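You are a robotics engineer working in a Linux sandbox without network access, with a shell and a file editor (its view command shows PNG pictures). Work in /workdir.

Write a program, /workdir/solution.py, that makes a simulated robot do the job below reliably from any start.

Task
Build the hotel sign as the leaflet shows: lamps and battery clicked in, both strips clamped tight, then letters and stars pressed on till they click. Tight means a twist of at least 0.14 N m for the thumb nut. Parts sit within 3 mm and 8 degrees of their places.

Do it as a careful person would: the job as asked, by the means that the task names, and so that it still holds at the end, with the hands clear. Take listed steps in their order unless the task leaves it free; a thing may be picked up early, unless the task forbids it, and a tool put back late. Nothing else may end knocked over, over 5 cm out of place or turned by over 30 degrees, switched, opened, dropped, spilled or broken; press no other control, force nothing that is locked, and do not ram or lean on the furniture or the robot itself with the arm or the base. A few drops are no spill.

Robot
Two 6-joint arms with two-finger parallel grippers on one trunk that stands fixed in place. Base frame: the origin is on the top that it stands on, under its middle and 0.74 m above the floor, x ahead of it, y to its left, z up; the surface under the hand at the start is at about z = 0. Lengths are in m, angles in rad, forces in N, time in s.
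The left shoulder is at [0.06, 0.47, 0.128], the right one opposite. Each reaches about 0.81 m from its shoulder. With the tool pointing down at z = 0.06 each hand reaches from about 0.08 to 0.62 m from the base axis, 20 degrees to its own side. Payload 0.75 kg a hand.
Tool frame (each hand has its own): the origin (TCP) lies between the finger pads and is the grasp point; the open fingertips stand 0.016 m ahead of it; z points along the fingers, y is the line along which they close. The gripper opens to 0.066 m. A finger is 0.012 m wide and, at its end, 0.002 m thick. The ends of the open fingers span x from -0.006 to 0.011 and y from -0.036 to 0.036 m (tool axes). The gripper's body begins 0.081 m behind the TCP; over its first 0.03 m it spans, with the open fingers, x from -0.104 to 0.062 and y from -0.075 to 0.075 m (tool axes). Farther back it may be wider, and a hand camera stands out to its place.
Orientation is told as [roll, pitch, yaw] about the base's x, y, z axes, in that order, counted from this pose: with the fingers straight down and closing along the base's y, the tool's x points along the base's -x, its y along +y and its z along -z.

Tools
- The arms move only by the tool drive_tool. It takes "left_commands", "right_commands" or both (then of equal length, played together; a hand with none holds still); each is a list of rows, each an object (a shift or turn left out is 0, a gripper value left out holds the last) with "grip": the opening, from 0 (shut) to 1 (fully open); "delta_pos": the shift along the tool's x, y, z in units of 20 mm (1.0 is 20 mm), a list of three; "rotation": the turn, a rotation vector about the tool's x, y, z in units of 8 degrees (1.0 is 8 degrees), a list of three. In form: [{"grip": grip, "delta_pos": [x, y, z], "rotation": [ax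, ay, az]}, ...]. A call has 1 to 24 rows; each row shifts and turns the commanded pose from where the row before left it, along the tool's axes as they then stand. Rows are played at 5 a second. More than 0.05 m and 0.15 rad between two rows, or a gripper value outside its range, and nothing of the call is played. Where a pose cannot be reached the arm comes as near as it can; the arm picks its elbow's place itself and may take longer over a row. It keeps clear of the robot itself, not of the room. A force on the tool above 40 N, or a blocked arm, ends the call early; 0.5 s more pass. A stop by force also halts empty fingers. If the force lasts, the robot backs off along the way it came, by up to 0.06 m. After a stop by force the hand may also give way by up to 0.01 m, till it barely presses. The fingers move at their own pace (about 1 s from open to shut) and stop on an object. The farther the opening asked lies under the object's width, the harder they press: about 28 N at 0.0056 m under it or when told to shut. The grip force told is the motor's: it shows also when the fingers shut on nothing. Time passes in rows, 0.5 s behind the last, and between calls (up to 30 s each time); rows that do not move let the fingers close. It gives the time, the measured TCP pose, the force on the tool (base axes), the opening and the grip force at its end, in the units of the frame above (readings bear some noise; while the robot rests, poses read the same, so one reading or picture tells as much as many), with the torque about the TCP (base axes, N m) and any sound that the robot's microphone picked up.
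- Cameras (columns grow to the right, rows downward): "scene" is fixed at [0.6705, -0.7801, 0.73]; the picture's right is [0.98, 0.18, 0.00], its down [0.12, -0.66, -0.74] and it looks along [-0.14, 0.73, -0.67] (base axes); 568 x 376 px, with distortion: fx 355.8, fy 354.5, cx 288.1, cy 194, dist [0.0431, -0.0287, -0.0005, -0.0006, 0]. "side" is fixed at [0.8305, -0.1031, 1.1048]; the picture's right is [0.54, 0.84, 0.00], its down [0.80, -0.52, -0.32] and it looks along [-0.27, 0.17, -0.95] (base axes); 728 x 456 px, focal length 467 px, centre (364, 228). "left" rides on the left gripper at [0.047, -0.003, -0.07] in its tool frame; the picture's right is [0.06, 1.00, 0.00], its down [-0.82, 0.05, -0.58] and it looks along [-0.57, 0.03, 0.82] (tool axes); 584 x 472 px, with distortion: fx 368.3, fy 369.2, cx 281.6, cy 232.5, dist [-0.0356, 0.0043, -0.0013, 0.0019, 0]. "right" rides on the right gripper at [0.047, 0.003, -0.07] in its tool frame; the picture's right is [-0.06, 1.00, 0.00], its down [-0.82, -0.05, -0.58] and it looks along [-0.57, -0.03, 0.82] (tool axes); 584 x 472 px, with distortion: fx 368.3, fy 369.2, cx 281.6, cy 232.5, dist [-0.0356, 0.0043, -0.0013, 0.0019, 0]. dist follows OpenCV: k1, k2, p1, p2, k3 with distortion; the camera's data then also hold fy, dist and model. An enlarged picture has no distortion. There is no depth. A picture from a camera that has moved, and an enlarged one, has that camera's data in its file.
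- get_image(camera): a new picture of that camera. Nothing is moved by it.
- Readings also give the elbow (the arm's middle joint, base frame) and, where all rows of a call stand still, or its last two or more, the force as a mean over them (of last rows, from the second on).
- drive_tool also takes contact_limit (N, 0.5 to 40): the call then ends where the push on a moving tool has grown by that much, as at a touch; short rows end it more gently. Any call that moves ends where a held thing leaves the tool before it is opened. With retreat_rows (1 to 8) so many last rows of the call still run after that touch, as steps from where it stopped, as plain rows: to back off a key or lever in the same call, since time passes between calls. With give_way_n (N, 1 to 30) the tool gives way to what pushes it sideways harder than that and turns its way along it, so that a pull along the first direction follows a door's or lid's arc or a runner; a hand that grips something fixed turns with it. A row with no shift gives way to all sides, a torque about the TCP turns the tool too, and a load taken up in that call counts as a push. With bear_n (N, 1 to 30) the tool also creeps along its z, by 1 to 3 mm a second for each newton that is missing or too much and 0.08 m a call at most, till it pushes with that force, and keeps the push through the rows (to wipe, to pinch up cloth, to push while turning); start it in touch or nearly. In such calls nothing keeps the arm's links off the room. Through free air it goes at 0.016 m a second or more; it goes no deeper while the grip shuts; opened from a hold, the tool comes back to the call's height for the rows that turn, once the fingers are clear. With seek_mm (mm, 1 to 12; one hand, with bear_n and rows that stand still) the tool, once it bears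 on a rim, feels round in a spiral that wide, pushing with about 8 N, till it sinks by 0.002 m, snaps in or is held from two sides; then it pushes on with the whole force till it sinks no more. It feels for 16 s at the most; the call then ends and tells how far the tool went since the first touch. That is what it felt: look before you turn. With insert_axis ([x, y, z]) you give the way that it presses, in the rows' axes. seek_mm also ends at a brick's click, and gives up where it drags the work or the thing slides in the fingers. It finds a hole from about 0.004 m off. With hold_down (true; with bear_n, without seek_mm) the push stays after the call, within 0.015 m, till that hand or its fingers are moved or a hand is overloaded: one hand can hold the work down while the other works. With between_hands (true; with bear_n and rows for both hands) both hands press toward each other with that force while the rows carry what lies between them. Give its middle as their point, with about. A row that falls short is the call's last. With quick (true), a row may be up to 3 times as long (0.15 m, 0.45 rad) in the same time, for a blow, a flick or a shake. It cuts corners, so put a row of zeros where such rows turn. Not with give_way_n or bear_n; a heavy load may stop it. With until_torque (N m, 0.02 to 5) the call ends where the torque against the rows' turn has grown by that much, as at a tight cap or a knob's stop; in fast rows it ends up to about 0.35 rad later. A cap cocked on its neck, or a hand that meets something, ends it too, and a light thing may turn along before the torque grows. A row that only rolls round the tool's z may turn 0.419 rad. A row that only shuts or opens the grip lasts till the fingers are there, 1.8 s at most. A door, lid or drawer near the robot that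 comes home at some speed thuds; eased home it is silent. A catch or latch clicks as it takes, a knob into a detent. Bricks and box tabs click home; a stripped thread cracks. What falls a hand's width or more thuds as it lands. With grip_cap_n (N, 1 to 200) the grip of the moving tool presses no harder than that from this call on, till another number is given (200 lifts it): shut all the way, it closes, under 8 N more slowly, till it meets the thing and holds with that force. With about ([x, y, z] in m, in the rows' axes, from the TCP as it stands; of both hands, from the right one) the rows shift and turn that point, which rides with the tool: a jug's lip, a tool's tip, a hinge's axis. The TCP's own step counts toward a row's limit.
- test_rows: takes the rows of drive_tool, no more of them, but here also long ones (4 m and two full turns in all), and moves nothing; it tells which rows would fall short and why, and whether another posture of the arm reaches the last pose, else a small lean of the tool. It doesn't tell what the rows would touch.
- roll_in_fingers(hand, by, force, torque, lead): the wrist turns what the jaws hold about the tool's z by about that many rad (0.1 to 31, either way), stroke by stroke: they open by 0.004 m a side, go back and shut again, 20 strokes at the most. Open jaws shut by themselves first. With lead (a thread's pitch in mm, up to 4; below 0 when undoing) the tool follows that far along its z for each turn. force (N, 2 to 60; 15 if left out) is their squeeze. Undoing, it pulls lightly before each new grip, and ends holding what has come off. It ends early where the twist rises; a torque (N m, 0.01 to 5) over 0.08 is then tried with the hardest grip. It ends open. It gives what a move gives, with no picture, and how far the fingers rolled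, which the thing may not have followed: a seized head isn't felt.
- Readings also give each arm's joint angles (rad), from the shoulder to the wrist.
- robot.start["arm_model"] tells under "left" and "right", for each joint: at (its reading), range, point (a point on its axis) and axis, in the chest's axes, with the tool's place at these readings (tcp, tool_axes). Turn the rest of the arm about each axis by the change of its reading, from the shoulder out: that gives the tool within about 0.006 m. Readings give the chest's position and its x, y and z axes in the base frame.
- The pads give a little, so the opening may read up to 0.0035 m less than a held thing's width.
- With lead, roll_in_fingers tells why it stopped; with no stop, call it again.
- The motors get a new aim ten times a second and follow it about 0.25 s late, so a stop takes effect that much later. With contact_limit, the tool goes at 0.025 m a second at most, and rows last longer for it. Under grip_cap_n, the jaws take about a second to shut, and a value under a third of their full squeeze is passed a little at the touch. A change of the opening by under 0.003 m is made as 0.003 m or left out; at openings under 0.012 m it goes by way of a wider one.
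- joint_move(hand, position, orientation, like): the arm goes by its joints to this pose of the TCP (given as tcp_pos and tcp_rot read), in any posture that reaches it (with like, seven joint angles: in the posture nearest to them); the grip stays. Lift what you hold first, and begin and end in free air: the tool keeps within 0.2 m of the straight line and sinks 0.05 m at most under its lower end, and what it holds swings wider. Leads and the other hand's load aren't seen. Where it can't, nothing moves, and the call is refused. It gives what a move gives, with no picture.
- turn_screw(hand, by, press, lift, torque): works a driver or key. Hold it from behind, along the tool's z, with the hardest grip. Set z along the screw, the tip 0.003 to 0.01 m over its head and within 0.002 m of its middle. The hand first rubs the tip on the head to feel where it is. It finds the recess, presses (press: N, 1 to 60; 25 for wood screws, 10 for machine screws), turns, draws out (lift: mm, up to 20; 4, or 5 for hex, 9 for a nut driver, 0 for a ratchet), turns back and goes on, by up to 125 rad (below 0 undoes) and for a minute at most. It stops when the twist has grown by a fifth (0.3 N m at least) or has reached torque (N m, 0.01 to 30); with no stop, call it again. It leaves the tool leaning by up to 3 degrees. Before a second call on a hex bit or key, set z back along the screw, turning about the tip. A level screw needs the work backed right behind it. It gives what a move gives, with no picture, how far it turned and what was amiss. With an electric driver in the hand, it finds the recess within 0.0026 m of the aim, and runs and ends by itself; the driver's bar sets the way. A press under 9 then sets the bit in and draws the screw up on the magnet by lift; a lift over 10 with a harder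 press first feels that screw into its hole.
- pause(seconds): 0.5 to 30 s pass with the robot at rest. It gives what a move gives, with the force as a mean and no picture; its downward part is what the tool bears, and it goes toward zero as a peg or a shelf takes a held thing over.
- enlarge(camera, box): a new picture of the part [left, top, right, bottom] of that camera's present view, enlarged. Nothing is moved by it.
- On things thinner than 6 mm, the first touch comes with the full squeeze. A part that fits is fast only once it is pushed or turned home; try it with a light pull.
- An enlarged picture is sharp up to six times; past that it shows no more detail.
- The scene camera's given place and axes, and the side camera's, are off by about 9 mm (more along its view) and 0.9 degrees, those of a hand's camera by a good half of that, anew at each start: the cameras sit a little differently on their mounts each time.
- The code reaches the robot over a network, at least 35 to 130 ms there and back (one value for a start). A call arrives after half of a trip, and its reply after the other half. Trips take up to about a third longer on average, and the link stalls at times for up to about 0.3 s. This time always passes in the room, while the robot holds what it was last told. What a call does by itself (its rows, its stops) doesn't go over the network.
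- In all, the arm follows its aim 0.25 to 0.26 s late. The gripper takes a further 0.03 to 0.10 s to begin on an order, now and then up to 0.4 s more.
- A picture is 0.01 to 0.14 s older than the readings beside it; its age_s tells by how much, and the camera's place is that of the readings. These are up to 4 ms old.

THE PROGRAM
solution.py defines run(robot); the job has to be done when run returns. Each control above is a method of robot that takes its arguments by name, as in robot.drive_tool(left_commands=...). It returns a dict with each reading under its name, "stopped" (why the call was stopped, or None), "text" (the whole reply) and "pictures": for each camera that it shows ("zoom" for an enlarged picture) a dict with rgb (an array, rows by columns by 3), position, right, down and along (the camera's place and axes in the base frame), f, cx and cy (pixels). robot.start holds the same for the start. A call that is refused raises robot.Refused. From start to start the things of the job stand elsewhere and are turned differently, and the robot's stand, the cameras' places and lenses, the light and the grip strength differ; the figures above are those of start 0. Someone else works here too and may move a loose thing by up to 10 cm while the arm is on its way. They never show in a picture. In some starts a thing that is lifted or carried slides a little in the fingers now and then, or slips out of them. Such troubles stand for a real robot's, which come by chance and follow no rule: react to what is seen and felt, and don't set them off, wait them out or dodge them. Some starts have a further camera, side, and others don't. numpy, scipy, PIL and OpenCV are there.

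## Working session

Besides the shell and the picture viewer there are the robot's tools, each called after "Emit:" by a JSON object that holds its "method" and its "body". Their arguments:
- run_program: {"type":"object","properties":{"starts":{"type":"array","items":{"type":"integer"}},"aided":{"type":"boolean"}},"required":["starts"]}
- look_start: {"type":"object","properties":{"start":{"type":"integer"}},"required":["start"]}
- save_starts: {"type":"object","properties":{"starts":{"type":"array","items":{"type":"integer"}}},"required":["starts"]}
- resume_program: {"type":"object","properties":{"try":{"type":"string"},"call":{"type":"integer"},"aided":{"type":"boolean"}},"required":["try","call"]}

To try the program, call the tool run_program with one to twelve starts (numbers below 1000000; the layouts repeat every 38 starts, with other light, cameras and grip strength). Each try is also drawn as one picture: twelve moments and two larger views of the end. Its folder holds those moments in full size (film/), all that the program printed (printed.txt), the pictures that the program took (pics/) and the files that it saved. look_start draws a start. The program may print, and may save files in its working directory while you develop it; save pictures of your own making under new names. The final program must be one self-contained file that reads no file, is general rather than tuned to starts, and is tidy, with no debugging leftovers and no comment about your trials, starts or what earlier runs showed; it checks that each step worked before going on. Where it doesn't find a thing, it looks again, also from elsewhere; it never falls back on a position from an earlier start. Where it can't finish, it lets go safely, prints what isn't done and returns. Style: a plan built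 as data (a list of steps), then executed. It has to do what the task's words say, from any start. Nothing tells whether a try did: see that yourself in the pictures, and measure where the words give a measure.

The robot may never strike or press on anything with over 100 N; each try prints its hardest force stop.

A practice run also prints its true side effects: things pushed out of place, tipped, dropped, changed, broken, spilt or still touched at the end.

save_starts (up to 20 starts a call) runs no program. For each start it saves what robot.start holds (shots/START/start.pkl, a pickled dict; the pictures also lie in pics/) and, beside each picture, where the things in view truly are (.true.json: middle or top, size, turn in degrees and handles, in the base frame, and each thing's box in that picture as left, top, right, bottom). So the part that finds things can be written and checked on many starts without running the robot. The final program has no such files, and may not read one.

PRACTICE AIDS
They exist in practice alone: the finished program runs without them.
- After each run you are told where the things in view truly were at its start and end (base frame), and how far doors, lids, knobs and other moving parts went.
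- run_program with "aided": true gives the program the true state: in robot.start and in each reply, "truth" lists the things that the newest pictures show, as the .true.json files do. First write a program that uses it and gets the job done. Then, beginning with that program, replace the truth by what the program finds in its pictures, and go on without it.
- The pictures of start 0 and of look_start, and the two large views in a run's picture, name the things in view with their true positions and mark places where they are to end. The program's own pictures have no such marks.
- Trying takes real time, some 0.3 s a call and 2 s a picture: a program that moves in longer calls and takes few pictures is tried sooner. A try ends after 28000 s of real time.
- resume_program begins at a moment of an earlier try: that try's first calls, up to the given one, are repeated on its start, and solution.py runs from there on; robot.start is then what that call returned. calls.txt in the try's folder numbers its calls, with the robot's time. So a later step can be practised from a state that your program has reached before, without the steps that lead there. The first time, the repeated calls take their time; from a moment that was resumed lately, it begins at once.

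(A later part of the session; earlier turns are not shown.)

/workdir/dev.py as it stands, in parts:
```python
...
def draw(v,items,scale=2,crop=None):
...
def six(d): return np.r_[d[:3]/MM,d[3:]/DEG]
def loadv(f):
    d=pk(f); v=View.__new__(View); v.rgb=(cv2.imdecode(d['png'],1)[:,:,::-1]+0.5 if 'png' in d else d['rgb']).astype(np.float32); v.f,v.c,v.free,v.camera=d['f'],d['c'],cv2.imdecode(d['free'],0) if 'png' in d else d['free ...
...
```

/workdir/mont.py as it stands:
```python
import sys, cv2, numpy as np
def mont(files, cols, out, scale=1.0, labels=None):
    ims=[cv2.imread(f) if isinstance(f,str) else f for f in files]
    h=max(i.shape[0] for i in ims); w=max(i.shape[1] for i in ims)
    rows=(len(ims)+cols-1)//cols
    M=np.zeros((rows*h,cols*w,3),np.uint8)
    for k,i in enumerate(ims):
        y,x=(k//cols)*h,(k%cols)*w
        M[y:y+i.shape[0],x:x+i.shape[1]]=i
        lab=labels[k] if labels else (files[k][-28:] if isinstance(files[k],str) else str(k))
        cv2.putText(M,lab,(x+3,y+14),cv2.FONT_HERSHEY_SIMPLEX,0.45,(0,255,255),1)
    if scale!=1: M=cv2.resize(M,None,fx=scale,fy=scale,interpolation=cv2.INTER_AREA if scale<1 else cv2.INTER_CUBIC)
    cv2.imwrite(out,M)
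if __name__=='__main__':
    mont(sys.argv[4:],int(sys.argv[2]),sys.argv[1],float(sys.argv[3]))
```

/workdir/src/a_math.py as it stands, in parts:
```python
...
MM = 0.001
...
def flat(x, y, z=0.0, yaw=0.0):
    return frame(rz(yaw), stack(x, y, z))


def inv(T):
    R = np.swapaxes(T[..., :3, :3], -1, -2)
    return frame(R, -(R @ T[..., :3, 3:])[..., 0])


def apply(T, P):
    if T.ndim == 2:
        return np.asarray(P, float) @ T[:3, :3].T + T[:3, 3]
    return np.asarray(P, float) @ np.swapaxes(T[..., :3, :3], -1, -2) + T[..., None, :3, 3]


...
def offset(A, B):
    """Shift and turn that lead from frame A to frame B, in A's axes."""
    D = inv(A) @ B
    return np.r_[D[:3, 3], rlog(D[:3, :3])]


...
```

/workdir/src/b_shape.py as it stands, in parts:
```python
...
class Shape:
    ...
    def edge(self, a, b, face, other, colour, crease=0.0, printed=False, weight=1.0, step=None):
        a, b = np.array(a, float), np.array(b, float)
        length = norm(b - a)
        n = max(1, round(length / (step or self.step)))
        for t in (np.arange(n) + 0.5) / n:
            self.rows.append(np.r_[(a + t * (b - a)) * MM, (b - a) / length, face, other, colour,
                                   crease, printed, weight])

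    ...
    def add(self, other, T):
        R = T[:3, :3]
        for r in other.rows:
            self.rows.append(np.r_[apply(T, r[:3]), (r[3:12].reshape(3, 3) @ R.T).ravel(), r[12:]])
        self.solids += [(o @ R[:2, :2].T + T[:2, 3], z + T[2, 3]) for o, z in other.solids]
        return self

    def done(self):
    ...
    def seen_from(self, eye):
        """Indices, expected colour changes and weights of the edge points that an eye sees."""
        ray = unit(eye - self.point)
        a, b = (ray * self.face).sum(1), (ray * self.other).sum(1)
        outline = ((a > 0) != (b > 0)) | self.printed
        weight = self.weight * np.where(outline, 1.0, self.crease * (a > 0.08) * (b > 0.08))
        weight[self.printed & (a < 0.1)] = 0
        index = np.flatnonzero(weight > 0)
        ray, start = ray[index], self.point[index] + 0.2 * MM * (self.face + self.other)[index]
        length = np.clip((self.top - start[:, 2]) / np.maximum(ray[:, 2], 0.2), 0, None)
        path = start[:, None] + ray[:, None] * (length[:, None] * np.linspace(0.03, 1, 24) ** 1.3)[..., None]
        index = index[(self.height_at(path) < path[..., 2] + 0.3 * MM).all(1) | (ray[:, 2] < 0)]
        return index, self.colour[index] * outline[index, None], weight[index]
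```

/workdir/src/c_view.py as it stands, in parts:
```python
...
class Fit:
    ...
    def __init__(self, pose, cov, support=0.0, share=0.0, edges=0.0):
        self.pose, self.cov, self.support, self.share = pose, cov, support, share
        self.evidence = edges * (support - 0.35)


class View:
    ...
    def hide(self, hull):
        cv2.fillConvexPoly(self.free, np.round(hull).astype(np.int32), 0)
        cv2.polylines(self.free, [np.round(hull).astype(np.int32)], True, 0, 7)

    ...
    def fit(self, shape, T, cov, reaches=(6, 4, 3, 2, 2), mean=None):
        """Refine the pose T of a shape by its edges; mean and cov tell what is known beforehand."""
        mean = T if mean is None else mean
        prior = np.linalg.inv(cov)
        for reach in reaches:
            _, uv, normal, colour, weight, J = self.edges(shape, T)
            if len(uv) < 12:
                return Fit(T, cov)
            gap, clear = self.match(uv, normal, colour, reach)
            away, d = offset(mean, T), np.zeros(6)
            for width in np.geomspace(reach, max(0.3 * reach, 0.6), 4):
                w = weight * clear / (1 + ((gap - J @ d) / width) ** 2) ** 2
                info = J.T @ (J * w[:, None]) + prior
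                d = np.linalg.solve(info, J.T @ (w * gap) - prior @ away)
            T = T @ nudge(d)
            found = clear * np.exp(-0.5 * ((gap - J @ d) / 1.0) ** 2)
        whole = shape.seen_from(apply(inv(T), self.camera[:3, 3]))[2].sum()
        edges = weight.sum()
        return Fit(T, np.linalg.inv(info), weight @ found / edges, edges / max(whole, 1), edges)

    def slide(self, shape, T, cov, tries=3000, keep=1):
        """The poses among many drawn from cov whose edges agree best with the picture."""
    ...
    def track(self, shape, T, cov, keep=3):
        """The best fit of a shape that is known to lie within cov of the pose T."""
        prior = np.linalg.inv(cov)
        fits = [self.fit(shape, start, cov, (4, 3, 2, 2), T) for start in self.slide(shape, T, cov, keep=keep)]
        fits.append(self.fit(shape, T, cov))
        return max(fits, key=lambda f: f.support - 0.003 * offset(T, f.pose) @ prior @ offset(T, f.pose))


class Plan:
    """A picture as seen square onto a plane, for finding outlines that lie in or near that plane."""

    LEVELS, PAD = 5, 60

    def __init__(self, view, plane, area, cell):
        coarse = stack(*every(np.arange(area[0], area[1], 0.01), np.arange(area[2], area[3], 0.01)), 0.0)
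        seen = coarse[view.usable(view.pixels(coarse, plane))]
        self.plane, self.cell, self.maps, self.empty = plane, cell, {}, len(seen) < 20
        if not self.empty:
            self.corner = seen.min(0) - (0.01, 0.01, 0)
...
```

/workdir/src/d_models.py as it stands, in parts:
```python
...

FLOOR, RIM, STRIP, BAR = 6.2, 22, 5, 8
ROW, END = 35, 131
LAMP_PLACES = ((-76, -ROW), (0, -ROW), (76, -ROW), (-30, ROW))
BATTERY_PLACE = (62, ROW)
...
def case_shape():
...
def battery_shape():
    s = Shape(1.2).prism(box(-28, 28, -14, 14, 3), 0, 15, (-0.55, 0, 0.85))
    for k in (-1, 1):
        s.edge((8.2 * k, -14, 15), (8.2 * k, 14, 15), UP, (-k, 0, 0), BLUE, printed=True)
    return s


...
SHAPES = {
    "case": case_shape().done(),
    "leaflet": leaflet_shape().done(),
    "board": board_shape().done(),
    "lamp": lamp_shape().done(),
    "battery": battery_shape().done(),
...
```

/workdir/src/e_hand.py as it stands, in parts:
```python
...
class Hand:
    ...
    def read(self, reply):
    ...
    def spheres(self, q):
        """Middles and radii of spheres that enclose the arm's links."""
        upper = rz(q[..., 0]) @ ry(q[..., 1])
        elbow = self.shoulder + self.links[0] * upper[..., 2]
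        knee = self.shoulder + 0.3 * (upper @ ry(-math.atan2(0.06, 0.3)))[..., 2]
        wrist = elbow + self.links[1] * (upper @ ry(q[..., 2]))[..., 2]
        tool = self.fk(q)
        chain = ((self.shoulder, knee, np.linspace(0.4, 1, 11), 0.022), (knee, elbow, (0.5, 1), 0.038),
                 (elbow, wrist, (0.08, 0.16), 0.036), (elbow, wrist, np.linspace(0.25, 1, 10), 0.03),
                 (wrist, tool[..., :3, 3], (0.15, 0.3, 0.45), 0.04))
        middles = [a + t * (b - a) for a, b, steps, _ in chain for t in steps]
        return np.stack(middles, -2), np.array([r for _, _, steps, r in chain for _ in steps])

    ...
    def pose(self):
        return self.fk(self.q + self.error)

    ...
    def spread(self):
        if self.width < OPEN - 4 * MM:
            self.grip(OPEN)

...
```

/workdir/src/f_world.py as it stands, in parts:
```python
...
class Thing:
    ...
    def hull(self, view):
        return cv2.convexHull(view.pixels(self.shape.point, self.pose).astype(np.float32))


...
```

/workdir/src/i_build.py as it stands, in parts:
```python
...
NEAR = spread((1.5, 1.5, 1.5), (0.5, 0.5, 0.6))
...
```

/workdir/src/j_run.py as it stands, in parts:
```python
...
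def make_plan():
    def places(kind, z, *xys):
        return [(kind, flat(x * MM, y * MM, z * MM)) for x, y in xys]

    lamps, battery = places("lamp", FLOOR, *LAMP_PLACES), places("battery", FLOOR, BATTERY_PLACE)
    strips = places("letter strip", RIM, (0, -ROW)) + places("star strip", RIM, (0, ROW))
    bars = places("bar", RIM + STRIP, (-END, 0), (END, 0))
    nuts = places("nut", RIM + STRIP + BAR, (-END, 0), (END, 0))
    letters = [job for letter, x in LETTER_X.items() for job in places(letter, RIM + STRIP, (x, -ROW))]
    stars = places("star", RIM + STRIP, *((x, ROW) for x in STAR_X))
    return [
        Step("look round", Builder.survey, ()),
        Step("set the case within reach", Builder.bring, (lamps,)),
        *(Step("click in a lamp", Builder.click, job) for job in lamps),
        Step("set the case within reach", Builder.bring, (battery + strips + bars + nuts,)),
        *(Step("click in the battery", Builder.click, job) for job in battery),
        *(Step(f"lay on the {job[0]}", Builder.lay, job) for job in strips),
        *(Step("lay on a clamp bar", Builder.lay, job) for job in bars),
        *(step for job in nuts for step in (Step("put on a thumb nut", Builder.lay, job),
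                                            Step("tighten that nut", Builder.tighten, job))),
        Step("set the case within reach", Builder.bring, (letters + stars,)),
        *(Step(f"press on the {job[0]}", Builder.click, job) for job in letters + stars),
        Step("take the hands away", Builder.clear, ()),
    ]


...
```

```bash
cd /workdir && cat > tmp/rep.py <<'E'
from dev import *
def shape_of(built):
    s=case_shape()
    for k,seat in built: s.add(SHAPES[k],seat)
    return s.done()
for run in sys.argv[1:]:
  cache={}
  for f in sorted(glob.glob(f'runs/{run}/v*_sight.pkl')):
    v,(P,C)=loadv(f); n=len(v.built)
    if n not in cache: cache[n]=shape_of(v.built)
    kind='lamp' if n<4 else 'battery'
    v.hide(Thing(kind,P).hull(v)); out=[]
    for dx in (-2.5,0,2.5):
        fit=v.track(cache[n],C@flat(dx*MM,0),NEAR); out.append('%.2f x%5.1f y%4.1f'%(fit.support,*(offset(C,fit.pose)[:2]*1000)))
    print(f[-14:-10],n,'C %.1f %.1f'%tuple(C[:2,3]*1000),' | '.join(out),'sd',np.sqrt(np.diag(fit.cov))[:3]*1000,int(fit.evidence))
E
python3 tmp/rep.py 019_start27
```

```text
v023 0 C 511.1 106.1 0.83 x -0.1 y 0.0 | 0.83 x -0.0 y 0.0 | 0.83 x -0.0 y 0.0 sd [0.1  0.04 0.11] 331
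v024 0 C 511.2 106.5 0.85 x -0.0 y-0.0 | 0.85 x  0.0 y 0.0 | 0.76 x  3.5 y-0.0 sd [0.09 0.04 0.21] 180
v025 0 C 511.2 106.4 0.85 x -0.0 y-0.0 | 0.85 x -0.0 y-0.0 | 0.78 x  3.4 y-0.0 sd [0.11 0.05 0.23] 157
v026 0 C 511.2 106.1 0.85 x -0.0 y-0.0 | 0.85 x  0.0 y 0.0 | 0.76 x  3.4 y-0.0 sd [0.1  0.05 0.25] 150
v027 0 C 511.6 106.0 0.86 x -0.0 y-0.0 | 0.86 x -0.0 y-0.0 | 0.77 x  3.4 y 0.0 sd [0.08 0.05 0.26] 146
v028 0 C 511.5 106.0 0.85 x -0.0 y-0.0 | 0.85 x  0.0 y-0.0 | 0.85 x  0.0 y 0.0 sd [0.13 0.05 0.17] 159
v033 1 C 511.4 105.9 0.84 x -0.0 y 0.0 | 0.84 x  0.0 y-0.0 | 0.85 x  0.0 y-0.0 sd [0.07 0.04 0.11] 358
v034 1 C 511.6 105.7 0.72 x  0.1 y 0.0 | 0.72 x  0.1 y 0.0 | 0.72 x  0.1 y 0.0 sd [0.07 0.04 0.09] 237
v035 1 C 512.2 106.2 0.67 x  0.1 y 0.0 | 0.67 x  0.1 y 0.0 | 0.67 x  0.1 y 0.0 sd [0.07 0.04 0.08] 189
v036 1 C 512.1 106.1 0.62 x  0.1 y 0.1 | 0.62 x  0.1 y 0.0 | 0.62 x  0.1 y 0.0 sd [0.07 0.04 0.08] 160
v037 1 C 512.0 106.1 0.65 x  0.1 y 0.0 | 0.65 x  0.1 y 0.0 | 0.65 x  0.1 y 0.0 sd [0.08 0.04 0.08] 167
v038 1 C 512.1 106.2 0.66 x  0.1 y 0.0 | 0.66 x  0.1 y 0.0 | 0.66 x  0.1 y 0.0 sd [0.07 0.03 0.07] 174
v039 1 C 514.6 106.1 0.57 x -0.0 y-0.0 | 0.66 x  2.6 y-0.1 | 0.66 x  2.6 y-0.1 sd [0.07 0.04 0.08] 179
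v040 1 C 511.9 106.2 0.65 x  0.1 y 0.0 | 0.65 x  0.1 y 0.0 | 0.65 x  0.1 y 0.0 sd [0.07 0.04 0.08] 179
v041 1 C 511.6 105.9 0.65 x  0.1 y 0.0 | 0.65 x  0.1 y 0.0 | 0.65 x  0.1 y 0.0 sd [0.07 0.03 0.07] 172
v042 1 C 511.5 105.3 0.65 x  0.1 y 0.0 | 0.65 x  0.1 y 0.0 | 0.65 x  0.1 y-0.0 sd [0.07 0.03 0.07] 162
v043 1 C 514.5 106.0 0.59 x -0.1 y 0.0 | 0.64 x  2.7 y-0.1 | 0.64 x  2.7 y-0.1 sd [0.08 0.04 0.07] 160
v044 1 C 514.4 106.0 0.57 x  0.1 y 0.0 | 0.65 x  2.4 y-0.1 | 0.65 x  2.4 y-0.1 sd [0.07 0.03 0.07] 168
v045 1 C 511.9 105.8 0.65 x  0.1 y 0.0 | 0.65 x  0.1 y 0.0 | 0.65 x  0.1 y-0.0 sd [0.07 0.03 0.07] 172
v046 1 C 514.2 105.9 0.57 x -0.1 y-0.0 | 0.66 x  2.5 y-0.1 | 0.66 x  2.5 y-0.1 sd [0.07 0.03 0.07] 178
v047 1 C 514.5 106.0 0.66 x  2.5 y-0.1 | 0.66 x  2.5 y-0.1 | 0.66 x  2.5 y-0.1 sd [0.07 0.03 0.07] 173
v048 1 C 514.8 106.5 0.57 x -0.1 y 0.0 | 0.65 x  2.6 y-0.1 | 0.65 x  2.7 y-0.1 sd [0.07 0.03 0.07] 165
v049 1 C 514.7 106.0 0.55 x -0.2 y 0.0 | 0.63 x  2.6 y-0.1 | 0.63 x  2.6 y-0.1 sd [0.07 0.03 0.06] 156
v050 1 C 515.0 106.1 0.56 x -0.4 y 0.0 | 0.64 x  2.7 y-0.1 | 0.64 x  2.8 y-0.1 sd [0.07 0.03 0.07] 156
v051 1 C 514.9 106.4 0.57 x -0.0 y 0.0 | 0.66 x  2.7 y-0.1 | 0.66 x  2.7 y-0.1 sd [0.07 0.03 0.07] 178
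v052 1 C 515.0 106.4 0.57 x -0.5 y 0.0 | 0.67 x  2.8 y-0.1 | 0.67 x  2.8 y-0.1 sd [0.07 0.03 0.07] 176
v053 1 C 514.6 106.6 0.66 x  2.4 y-0.1 | 0.66 x  2.4 y-0.1 | 0.66 x  2.4 y-0.1 sd [0.07 0.03 0.07] 173
v054 1 C 515.1 106.5 0.55 x -0.0 y 0.0 | 0.64 x  2.8 y-0.1 | 0.64 x  2.8 y-0.1 sd [0.07 0.03 0.06] 158
v055 1 C 515.7 106.9 0.53 x -0.1 y 0.0 | 0.62 x  2.7 y-0.1 | 0.63 x  2.7 y-0.1 sd [0.07 0.03 0.06] 142
v056 1 C 515.4 106.8 0.55 x -0.5 y 0.0 | 0.62 x  2.8 y-0.1 | 0.62 x  2.9 y-0.1 sd [0.07 0.03 0.06] 139
```

```bash
cd /workdir && cat > tmp/rep2.py <<'E'
from dev import *
ims=[]
for f in sys.argv[1:]:
    v,(P,C)=loadv(f)
    s=case_shape()
    for k,seat in v.built: s.add(SHAPES[k],seat)
    s.done(); v.hide(Thing('lamp',P).hull(v))
    fit=v.track(s,C,NEAR); ims.append(draw(v,[(s,fit.pose)],1.5)); print(fit.support)
mont(ims,2,'tmp/m.jpg')
E
python3 tmp/rep2.py runs/019_start27/v036_sight.pkl runs/019_start3/v045_sight.pkl
```

```text
0.6221755569629661
0.8137692425586078
```

View /workdir/tmp/m.jpg

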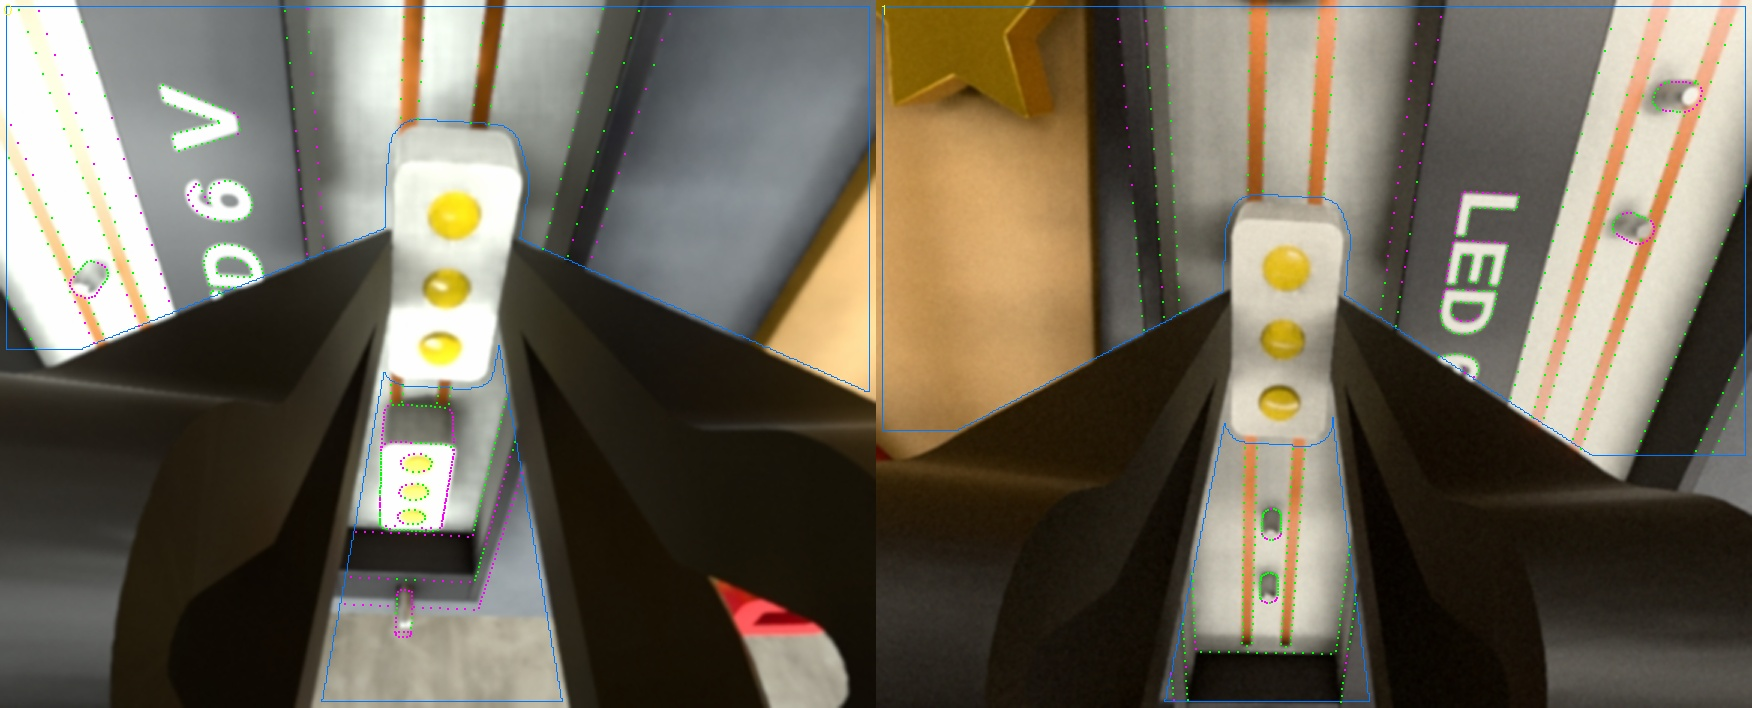

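```bash
cd /workdir && for r in runs/019*; do grep -B4 KEPT $r/log.txt | grep "sight\|KEPT" | cut -c1-100; done; cat > tmp/rep3.py <<'E'
from dev import *
# pose of seated parts relative to the bare case, from views without load
for run,nums in (('019_start37',(78,80,82,84,85,86,87)),('019_start3',(56,59))):
  for n in nums:
    f=glob.glob(f'runs/{run}/v{n:03d}_case.pkl')[0]; v,(C,)=loadv(f); free=v.free.copy()
    for k,seat in v.built: v.hide(Thing(k,C@seat).hull(v))
    fit=v.track(SHAPES['case'],C,NEAR); v.free=free; out=[]
    for k,seat in v.built:
        g=v.fit(SHAPES[k],fit.pose@seat,spread((0.05,0.05,2),0.1))
        if g.share>0.6: out.append('%s %.2f z%.1f'%(k,g.support,offset(fit.pose@seat,g.pose)[2]*1000))
    print(run,n,'%.2f'%fit.support,out)
E
python3 tmp/rep3.py
```

```text
  sight 0.72 rel [-0.1  0.   0.9 -1.6 -0.2  0.5] K [ 0.3  0.1 21.5] case 0.85 [511.5 106.   -0.  178
  KEPT lamp [-76.  -35.    6.2 180.    0. ] v029
  sight 0.91 rel [-1.  -1.9 -1.4 -7.   3.2 -0.7] K [-1.1 -0.4 19.8] case 0.70 [ 434.3    2.8   -0.  
  KEPT lamp [-76.  -35.    6.2   0.    0. ] v033
  sight 0.79 rel [-0.1 -0.2  1.3  1.1  0.1  0.5] K [ 2.1 -0.  19.6] case 0.81 [ 433.8    2.5    0.  
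  KEPT lamp [  0.  -35.    6.2   0.    0. ] v048
  sight 0.85 rel [ 0.3  0.3  0.4  1.2 -0.8  0.1] K [ 1.   0.1 18.2] case 0.91 [473.3 120.   -0.1 158
  KEPT lamp [-76.  -35.    6.2   0.    0. ] v036
  sight 0.81 rel [ 0.5  0.2  1.   0.  -0.5 -0.2] K [ 2.8 -0.  20.9] case 0.82 [472.3 120.9   0.2 158
  KEPT lamp [  0.  -35.    6.2 180.    0. ] v050
  sight 0.81 rel [ 0.7 -0.3  0.6 -0.4 -0.  -0.1] K [ 2.9  0.1 18.6] case 0.72 [473.3 119.6   0.2 158
  KEPT lamp [ 76.  -35.    6.2   0.    0. ] v064
  sight 0.83 rel [ 0.2  0.1  0.8 -0.6 -0.1  0.2] K [ 2.1 -0.  21.4] case 0.86 [474.3 119.8   0.1 158
  KEPT lamp [-30.   35.    6.2 180.    0. ] v077
  sight 0.74 rel [ 0.6  2.1 -2.   5.1 -2.9 -0.2] K [ 0.4 -0.2 22.1] case 0.52 [474.2  -9.3  -0.1 -93
  KEPT battery [ 62.   35.    6.2 180.    0. ] v100
019_start37 78 0.91 ['lamp 0.67 z0.7', 'lamp 0.66 z0.5', 'lamp 0.72 z0.8', 'lamp 0.64 z0.5']
019_start37 80 0.85 ['lamp 0.74 z0.8', 'lamp 0.70 z0.5']
019_start37 82 0.91 ['lamp 0.67 z0.8', 'lamp 0.67 z0.7', 'lamp 0.64 z0.4']
019_start37 84 0.88 ['lamp 0.63 z0.5', 'lamp 0.64 z0.6', 'lamp 0.67 z0.9', 'lamp 0.67 z0.6']
019_start37 85 0.89 ['lamp 0.78 z0.5', 'lamp 0.79 z0.6', 'lamp 0.77 z0.9', 'lamp 0.71 z0.4']
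019_start37 86 0.90 ['lamp 0.72 z0.8', 'lamp 0.73 z0.9']
019_start37 87 0.91 ['lamp 0.70 z0.4', 'lamp 0.73 z1.4', 'lamp 0.72 z1.4', 'lamp 0.84 z0.7']
019_start3 56 0.89 ['lamp 0.61 z0.7']
019_start3 59 0.89 ['lamp 0.60 z0.6']
```

```bash
cd /workdir && sed -n 291,345p runs/019_start37/log.txt | cut -c1-210
```

```text
STEP 7 click in the battery call 267 t 304.7 cpu 55 MB 199
  route battery [ 587 -205    6   90    0] ('right', 'lean', 15, 'open', 66, 'tip', [0, -1, 5], 'elbow 0.90')
     r jump #268 t 309.4 tip [ 574.5 -203.8   96.4] dq [  -89    23   -40  -761   115 -4573] lag [ -2  -5 -13  -6   3  -4] F [-10.1  -5.2  -0.9] Mz -0.04 w 66.0 0.0  
  thing 0.95 [ 590.6 -208.5    5.7   90.8    0. ] change [-3.  -3.8 -0.1 -0.1  0.   0.6] v088
     r glide #270 t 310.6 tip [ 592.2 -206.4   40.7] dq [ -19  103    3   -6 -103  -19] lag [ -5   1 -15  -1   7  -5] F [-0.8  1.1  2.5] Mz -0.07 w 66.0 0.1  
  thing 0.92 [ 590.1 -208.     5.4   90.8    1.8] change [ 0.6  0.5 -0.4  1.8 -0.   0.1] v089
     r glide #272 t 311.9 tip [ 591.2 -208.4    9. ] dq [ -7  56  -3  14 -16 -11] lag [ -2  -1 -15   5   2  -2] F [-8.8 -3.6  1.6] Mz -0.01 w 66.0 0.0  
     r inch #273 t 312.8 tip [ 591.  -206.7   11.4] dq [ 0  0 -9  9  9 -3] lag [  0 -28 -11  -1   5   0] F [-8.3 -3.8 -2.9] Mz 0.01 w 66.0 0.0  
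     r grip #274 t 314.3 tip [ 591.2 -206.6   12.6] dq [ 0  0 -4  0  4  0] lag [  0 -28  -7  -1   1   0] F [-3.1 -1.2 -0.6] Mz 0.04 w 55.1 33.4  
     r glide #275 t 315.7 tip [ 584.7 -206.7   75.1] dq [  7 -73 -78   2 155  -9] lag [  1 -62   5   5  -7  -5] F [ 0.2  0.2 -5.8] Mz 0.01 w 55.1 32.8  
  load 0.88 K [ 2.2 -0.  22.2] v090
  onward 1.1 ([506, -74, 6, 87, 0], 'SEAT', 'lean', 13, 'elbow 0.72') tip [-0.  -0.2  7. ] firm [0.6]
     r jump #277 t 316.9 tip [495.4 -74.9  97.1] dq [ 296   38 -141  -59  138  353] lag [  3  -7 -17  -4   3   8] F [-13.6 -13.2  -5.3] Mz 0.04 w 55.1 32.6  
  sight 0.63 rel [-1.1 11.1 83.2 -1.2 -0.7  0.5] K [ 2.5  0.  22.4] case 0.80 [474.7  -9.5  -0.  -93.3   0.1] v091
     r glide #279 t 318.6 tip [503.4 -74.8  38.1] dq [-15  87  29   7 -84   8] lag [ -4   2 -26   2   0   0] F [-12.6 -10.7  -1.4] Mz -0.03 w 55.1 32.7  
  sight 0.65 rel [-2.3  3.  24.1  1.7  0.6 -0.2] K [ 2.1  0.  22.3] case 0.59 [474.6  -9.1   0.1 -93.2   0.1] v092
     r glide #281 t 319.6 tip [506.7 -74.5  27.3] dq [  1  -8  54 -16 -73  14] lag [  5 -53  -7  -5   1   4] F [14.2 15.2 -0.7] Mz 0.02 w 55.1 32.6  
  sight 0.74 rel [-1.1 -0.3 14.8  0.7 -0.3 -0.1] K [ 2.   0.  22.2] case 0.56 [474.4  -9.5  -0.1 -93.2   0.1] v093
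     r inch #283 t 320.9 tip [506.  -73.3  25. ] dq [  0  -2  14   5 -19   0] lag [  0 -25 -10  -3   5   6] F [ 4.1  4.4 -1.1] Mz -0.03 w 55.1 33.1  
  sight 0.77 rel [ 0.1  1.9 10.4  4.5 -0.7  0.1] K [ 0.7 -0.  22.5] case 0.57 [474.6  -9.5   0.2 -93.2   0.1] v094
     r inch #285 t 322.1 tip [507.6 -74.7  27.1] dq [  0   0  -8 -10   8   7] lag [  0 -27 -18  -3   5   2] F [-7.5 -6.7 -3.7] Mz 0.03 w 55.1 32.8  
  sight 0.78 rel [-1.1 -1.4 14.2  1.3 -0.4 -0.3] K [ 1.8  0.  22.2] case 0.55 [474.2  -9.5  -0.1 -93.2   0.1] v095
     r inch #287 t 323.4 tip [507.7 -72.5  28.6] dq [ 0  0 -4  7 -3 -5] lag [  0 -27   3   1  -7  -2] F [1.8 1.9 0.7] Mz -0.07 w 55.1 33.2  
  sight 0.80 rel [ 1.3 -1.6 15.2  0.5 -1.   0. ] K [ 2.  -0.  22.2] case 0.56 [474.2  -9.6   0.  -93.3   0. ] v096
     r inch #289 t 324.7 tip [506.7 -73.4  25.6] dq [ 0  0  9  0 -5  0] lag [  0 -27   4   3  -5  -2] F [8.  7.6 2.3] Mz -0.02 w 55.1 32.9  
  sight 0.80 rel [ 0.6  0.3 12.   4.5 -0.9  0.1] K [ 0.7 -0.  22.6] case 0.57 [474.1  -9.8  -0.1 -93.3   0. ] v097
     r inch #291 t 325.9 tip [506.8 -73.3  19. ] dq [  0  -2  28  -2 -34   5] lag [  0 -25   8  -4  -9   1] F [8.5 9.6 7.7] Mz -0.12 w 55.1 32.9  
  sight 0.83 rel [ 0.1  0.3  4.8  3.  -1.2  0.2] K [ 1.  -0.1 22.7] case 0.54 [474.5  -9.3   0.2 -93.2   0.2] v098
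     r bear #293 t 328.0 tip [506.3 -73.9  17.3] dq [-3  0  3  9 -1  0] lag [ 3  6  4 10  6  0] F [-0.8 -2.2  7.1] Mz 0.05 w 55.1 32.7  
     r bear #294 t 329.7 tip [505.8 -74.2  12.5] dq [ -5   2  11  15 -14  -8] lag [ 0 32  5 14 26  9] F [12.3 11.2 17.4] Mz 0.13 w 55.1 32.6  
     r bear #295 t 331.3 tip [505.6 -73.4  10.9] dq [-2  0  5  9 -9 -2] lag [-2 49 11 20  3  0] F [ 4.3  4.4 28. ] Mz -0.03 w 55.1 32.4  [('heard', 'snap')]
     r bear #296 t 333.4 tip [505.2 -73.2  11.1] dq [ 0 -2  3  2 -2 -2] lag [  0 -15  -4   3   4   2] F [5.1 5.2 6. ] Mz -0.03 w 55.1 32.9  
  sight 0.74 rel [ 0.6  2.1 -2.   5.1 -2.9 -0.2] K [ 0.4 -0.2 22.1] case 0.52 [474.2  -9.3  -0.1 -93.    0.6] v099
     r grip #298 t 335.6 tip [506.2 -72.8  11.3] dq [ 0  0 -1  0  0  0] lag [  0 -15  -3   3   4   2] F [-2.1 -2.1 -0.6] Mz 0.03 w 66.0 0.0  
     r glide #299 t 336.9 tip [497.1 -74.8  74.9] dq [  9 -84 -58   5 142  -9] lag [  1 -47 -26   3  11  -8] F [-1.3 -1.  -5.2] Mz -0.02 w 66.0 0.1  
  KEPT battery [ 62.   35.    6.2 180.    0. ] v100
STEP 8 lay on the letter strip call 299 t 336.9 cpu 58 MB 199
  route letter strip [ 533 -293   15 -180    0] ('right', 'lean', 15, 'open', 65, 'tip', [-1, 0, 1], 'elbow 1.41')
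     r jump #300 t 338.7 tip [ 522.3 -292.2   85.2] dq [-376 -394  639   24 -281 -412] lag [ -2 -45   6  -2  -8  -2] F [10.9  5.8  1.2] Mz -0.03 w 66.0 0.2  
  thing 0.94 [ 536.4 -296.4   14.8 -179.     0.2] change [-3.9  3.1 -0.5  0.   0.3  0.8] v101
     r glide #302 t 340.0 tip [ 537.4 -294.8   43.8] dq [ -19   82   19   -3 -117  -24] lag [ -5  -6  13  -2 -16  -3] F [1.9 1.2 3.7] Mz -0.01 w 66.0 0.1  
  thing 0.98 [ 536.1 -296.3   14.1 -178.9    0.3] change [ 0.3 -0.1 -0.8  0.2 -0.2  0. ] v102
     r glide #304 t 341.1 tip [ 536.8 -294.4   17.9] dq [  0  35  38  -4 -77  12] lag [ -4   0   7  -8 -11   4] F [1.3 1.2 4.1] Mz -0.03 w 66.0 0.1  
     r inch #305 t 342.1 tip [ 537.4 -296.8   15.6] dq [  0   0  11 -17 -16  12] lag [  0 -26   7  -2 -10   0] F [7.1 2.1 1.1] Mz -0.02 w 66.0 0.0  
     r grip #306 t 343.8 tip [ 536.6 -295.5   14.3] dq [ 2  0  5  2 -7 -3] lag [ -2 -26   2  -4  -3   3] F [6.2 2.2 0.4] Mz -0.06 w 49.2 32.5  
     r glide #307 t 345.4 tip [ 517.2 -297.4  112.3] dq [  14 -180  -66   17  248  -17] lag [  3 -43 -15   3  -2  -7] F [-0.4 -0.1 -6.2] Mz 0.01 w 49.2 32.5  
  load 0.94 K [ 3.3 -0.  15.2] v103
  onward inf ([439, -7, 22, -93, 0], 'SEAT', 'lean', 15, 'elbow 0.79') tip [-0.7  0.  -0.1] firm [0.]
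!!! REFUSED joint_move it found no way there; nothing moved
!!! REFUSED drive_tool row 1 steps farther than a row can; nothing moved
  onward inf False tip [-0.7  0.  -0.1] firm [0.]
!!! REFUSED drive_tool row 1 steps farther than a row can; nothing moved
  onward inf False tip [-0.7  0.  -0.1] firm [0.]
     r glide #309 t 351.5 tip [ 519.5 -295.   215.7] dq [   0  -35 -295   19  316  -41] lag [  0 -24  -4   0   0   0] F [-4.3 -1.7 -3.4] Mz 0.03 w 49.2 32.6 stopped in row 7 (right hand): the force on the tool 
     r grip #310 t 352.9 tip [ 519.4 -294.6  215.7] dq [0 0 0 2 0 0] lag [  0 -24  -4  -2   0   0] F [1.8 0.7 1.3] Mz -0.04 w 65.0 0.1  [('heard', 'thud')]
```

```bash
cd /workdir && cat > tmp/b1.py <<'E'
from dev import *
ims=[]
for n in (94,96):
    v,(P,C)=loadv(f'runs/019_start37/v{n:03d}_sight.pkl'); v.free[:]=1
    ims.append(draw(v,[(SHAPES['battery'],P)],3,(285,170,140)))
mont(ims,2,'tmp/m.jpg')
E
python3 tmp/b1.py
```

```text
(no output)
```

View /workdir/tmp/m.jpg

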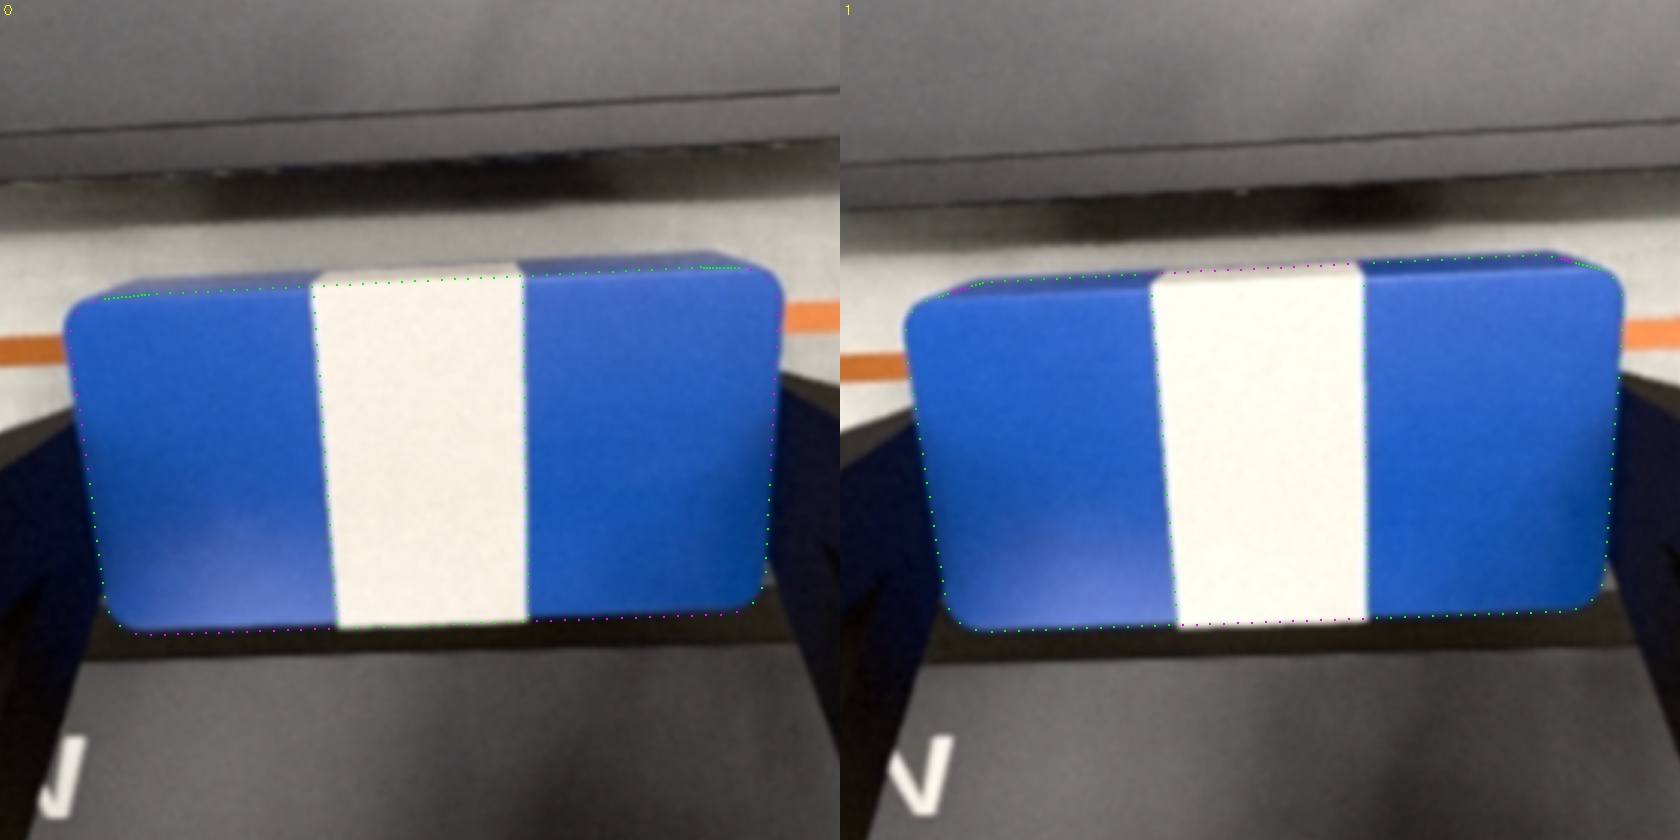

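```bash
cd /workdir && cp -r src src_v3 && python3 - <<'E'
def sub(f,old,new,n=1):
    s=open(f).read(); assert s.count(old)>=1,(f,old); open(f,'w').write(s.replace(old,new) if n==0 else s.replace(old,new,n))
def between(f,a,b,new):
    s=open(f).read(); i=s.index(a); j=s.index(b,i) if b else len(s); open(f,'w').write(s[:i]+new+s[j:])
sub('src/b_shape.py',"(a > 0.08) * (b > 0.08)","(a > 0.03) * (b > 0.03)")
sub('src/b_shape.py',"""            self.rows.append(np.r_[apply(T, r[:3]), (r[3:12].reshape(3, 3) @ R.T).ravel(), r[12:]])""",
"""            self.rows.append(np.r_[apply(T, r[:3]), (r[3:12].reshape(3, 3) @ R.T).ravel(), r[12:17], r[17] / 2])""")
sub('src/c_view.py',"""        self.pose, self.cov, self.support, self.share = pose, cov, support, share
""","""        self.pose, self.cov, self.support, self.share, self.edges = pose, cov, support, share, edges
""")
between('src/c_view.py',"        prior = np.linalg.inv(cov)\n        fits = [self.fit(shape, start","\n\nclass Plan",
'''        fits = [self.fit(shape, start, cov, (4, 3, 2, 2), T) for start in self.slide(shape, T, cov, keep=keep)]
        fits.append(self.fit(shape, T, cov))
        prior, most = np.linalg.inv(cov), max(1, *(fit.edges for fit in fits))

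        def merit(fit):
            away = offset(T, fit.pose)
            return fit.evidence / most - 0.003 * away @ prior @ away

        if shape.high[0] > 0.1:
            best = max(fits, key=merit).pose
            fits += [self.fit(shape, best @ flat(x * MM, 0), cov, (3, 2, 2), T) for x in (-3, 3)]
        return max(fits, key=merit)
''')
sub('src/d_models.py',"""    for k in (-1, 1):
        s.edge((8.2 * k""","""    for row in s.rows:
        row[12:15] *= abs(row[0]) > 8.2 * MM
    for k in (-1, 1):
        s.edge((8.2 * k""")
sub('src/d_models.py',"FLOOR, RIM, STRIP, BAR = 6.2, 22, 5, 8","FLOOR, BED, RIM, STRIP, BAR = 6.2, 6.9, 22, 5, 8")
sub('src/j_run.py','places("lamp", FLOOR, *LAMP_PLACES), places("battery", FLOOR, BATTERY_PLACE)','places("lamp", BED, *LAMP_PLACES), places("battery", BED, BATTERY_PLACE)')
sub('src/e_hand.py',"np.linspace(0.4, 1, 11), 0.022), (knee, elbow, (0.5, 1), 0.038),","np.linspace(0.4, 1, 11), 0.034), (knee, elbow, (0.5, 1), 0.05),")
sub('src/e_hand.py',"(elbow, wrist, (0.08, 0.16), 0.036), (elbow, wrist, np.linspace(0.25, 1, 10), 0.03),","(elbow, wrist, (0.08, 0.16), 0.045), (elbow, wrist, np.linspace(0.25, 1, 10), 0.036),")
E
cat > tmp/b2.py <<'E'
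from dev import *
STILL=spread((0.5, 0.3, 0.5), (0.5, 1, 0.5))
for n in range(91,100):
    v,(P,C)=loadv(f'runs/019_start37/v{n:03d}_sight.pkl'); v.free[:]=1
    P0=v.camera@K if n>91 else P
    if n==91: K=inv(v.camera)@P
    f=v.track(SHAPES['battery'],P0,spread(0.6,1)); print(n,'%.2f'%f.support,six(offset(P0,f.pose)),'old',six(offset(P0,P)))
E
python3 tmp/b2.py; python3 tmp/rep.py 019_start27 | head -12
```

```text
91 0.73 [ 0.01 -0.03  0.23 -0.01 -0.03  0.02] old [0. 0. 0. 0. 0. 0.]
92 0.74 [-0.01  0.5   0.1   1.76  0.05  0.  ] old [-0.01  0.37  0.01  1.13  0.06 -0.  ]
93 0.82 [-0.    0.49  0.17  1.68  0.02 -0.  ] old [ 0.01  0.49  0.07  1.62  0.02 -0.01]
94 0.76 [-0.01  0.51  0.17  1.68  0.06 -0.01] old [ 0.02  1.71 -0.44  5.46 -0.01  0.01]
95 0.87 [-0.    0.51  0.18  1.77  0.03  0.02] old [0.   0.66 0.07 2.65 0.02 0.02]
96 0.88 [ 0.    0.5   0.17  1.73 -0.   -0.  ] old [ 0.02  0.54  0.07  1.82 -0.03 -0.01]
97 0.84 [-0.    0.58  0.14  2.01  0.03  0.01] old [ 0.03  1.71 -0.55  5.78 -0.07  0.  ]
98 0.74 [-0.05  1.46  0.05  4.81  0.21 -0.02] old [ 0.06  1.35 -0.57  4.67 -0.17  0.02]
99 0.70 [-0.23  0.41  1.03  0.99  1.53 -0.15] old [ 0.22  2.04 -0.16  6.1  -0.34 -0.29]
v023 0 C 511.1 106.1 0.82 x -0.0 y 0.0 | 0.82 x -0.0 y 0.0 | 0.82 x  0.0 y 0.0 sd [0.1  0.04 0.11] 331
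v024 0 C 511.2 106.5 0.85 x -0.0 y-0.0 | 0.85 x  0.0 y 0.0 | 0.85 x  0.0 y 0.0 sd [0.09 0.04 0.17] 218
v025 0 C 511.2 106.4 0.85 x -0.0 y-0.0 | 0.85 x -0.0 y-0.0 | 0.85 x  0.0 y-0.0 sd [0.12 0.04 0.18] 177
v026 0 C 511.2 106.1 0.85 x -0.0 y-0.0 | 0.85 x  0.0 y 0.0 | 0.85 x  0.0 y 0.0 sd [0.11 0.04 0.17] 184
v027 0 C 511.6 106.0 0.86 x -0.0 y-0.0 | 0.86 x -0.0 y-0.0 | 0.86 x  0.0 y 0.0 sd [0.11 0.04 0.17] 171
v028 0 C 511.5 106.0 0.85 x -0.0 y-0.0 | 0.85 x  0.0 y-0.0 | 0.85 x  0.0 y 0.0 sd [0.13 0.05 0.17] 159
v033 1 C 511.4 105.9 0.86 x  0.0 y 0.0 | 0.86 x  0.0 y 0.0 | 0.86 x  0.0 y 0.0 sd [0.07 0.04 0.11] 353
v034 1 C 511.6 105.7 0.74 x  0.3 y 0.1 | 0.74 x  0.3 y 0.1 | 0.74 x  0.3 y 0.1 sd [0.07 0.04 0.08] 224
v035 1 C 512.2 106.2 0.69 x  0.4 y 0.1 | 0.69 x  0.4 y 0.1 | 0.69 x  0.4 y 0.0 sd [0.07 0.03 0.07] 170
v036 1 C 512.1 106.1 0.65 x  0.4 y 0.0 | 0.65 x  0.3 y 0.0 | 0.65 x  0.4 y 0.0 sd [0.07 0.03 0.08] 152
v037 1 C 512.0 106.1 0.67 x  0.4 y 0.1 | 0.67 x  0.4 y 0.1 | 0.67 x  0.4 y 0.1 sd [0.07 0.03 0.07] 152
v038 1 C 512.1 106.2 0.68 x  0.3 y 0.1 | 0.68 x  0.4 y 0.1 | 0.68 x  0.4 y 0.1 sd [0.07 0.03 0.07] 158
```

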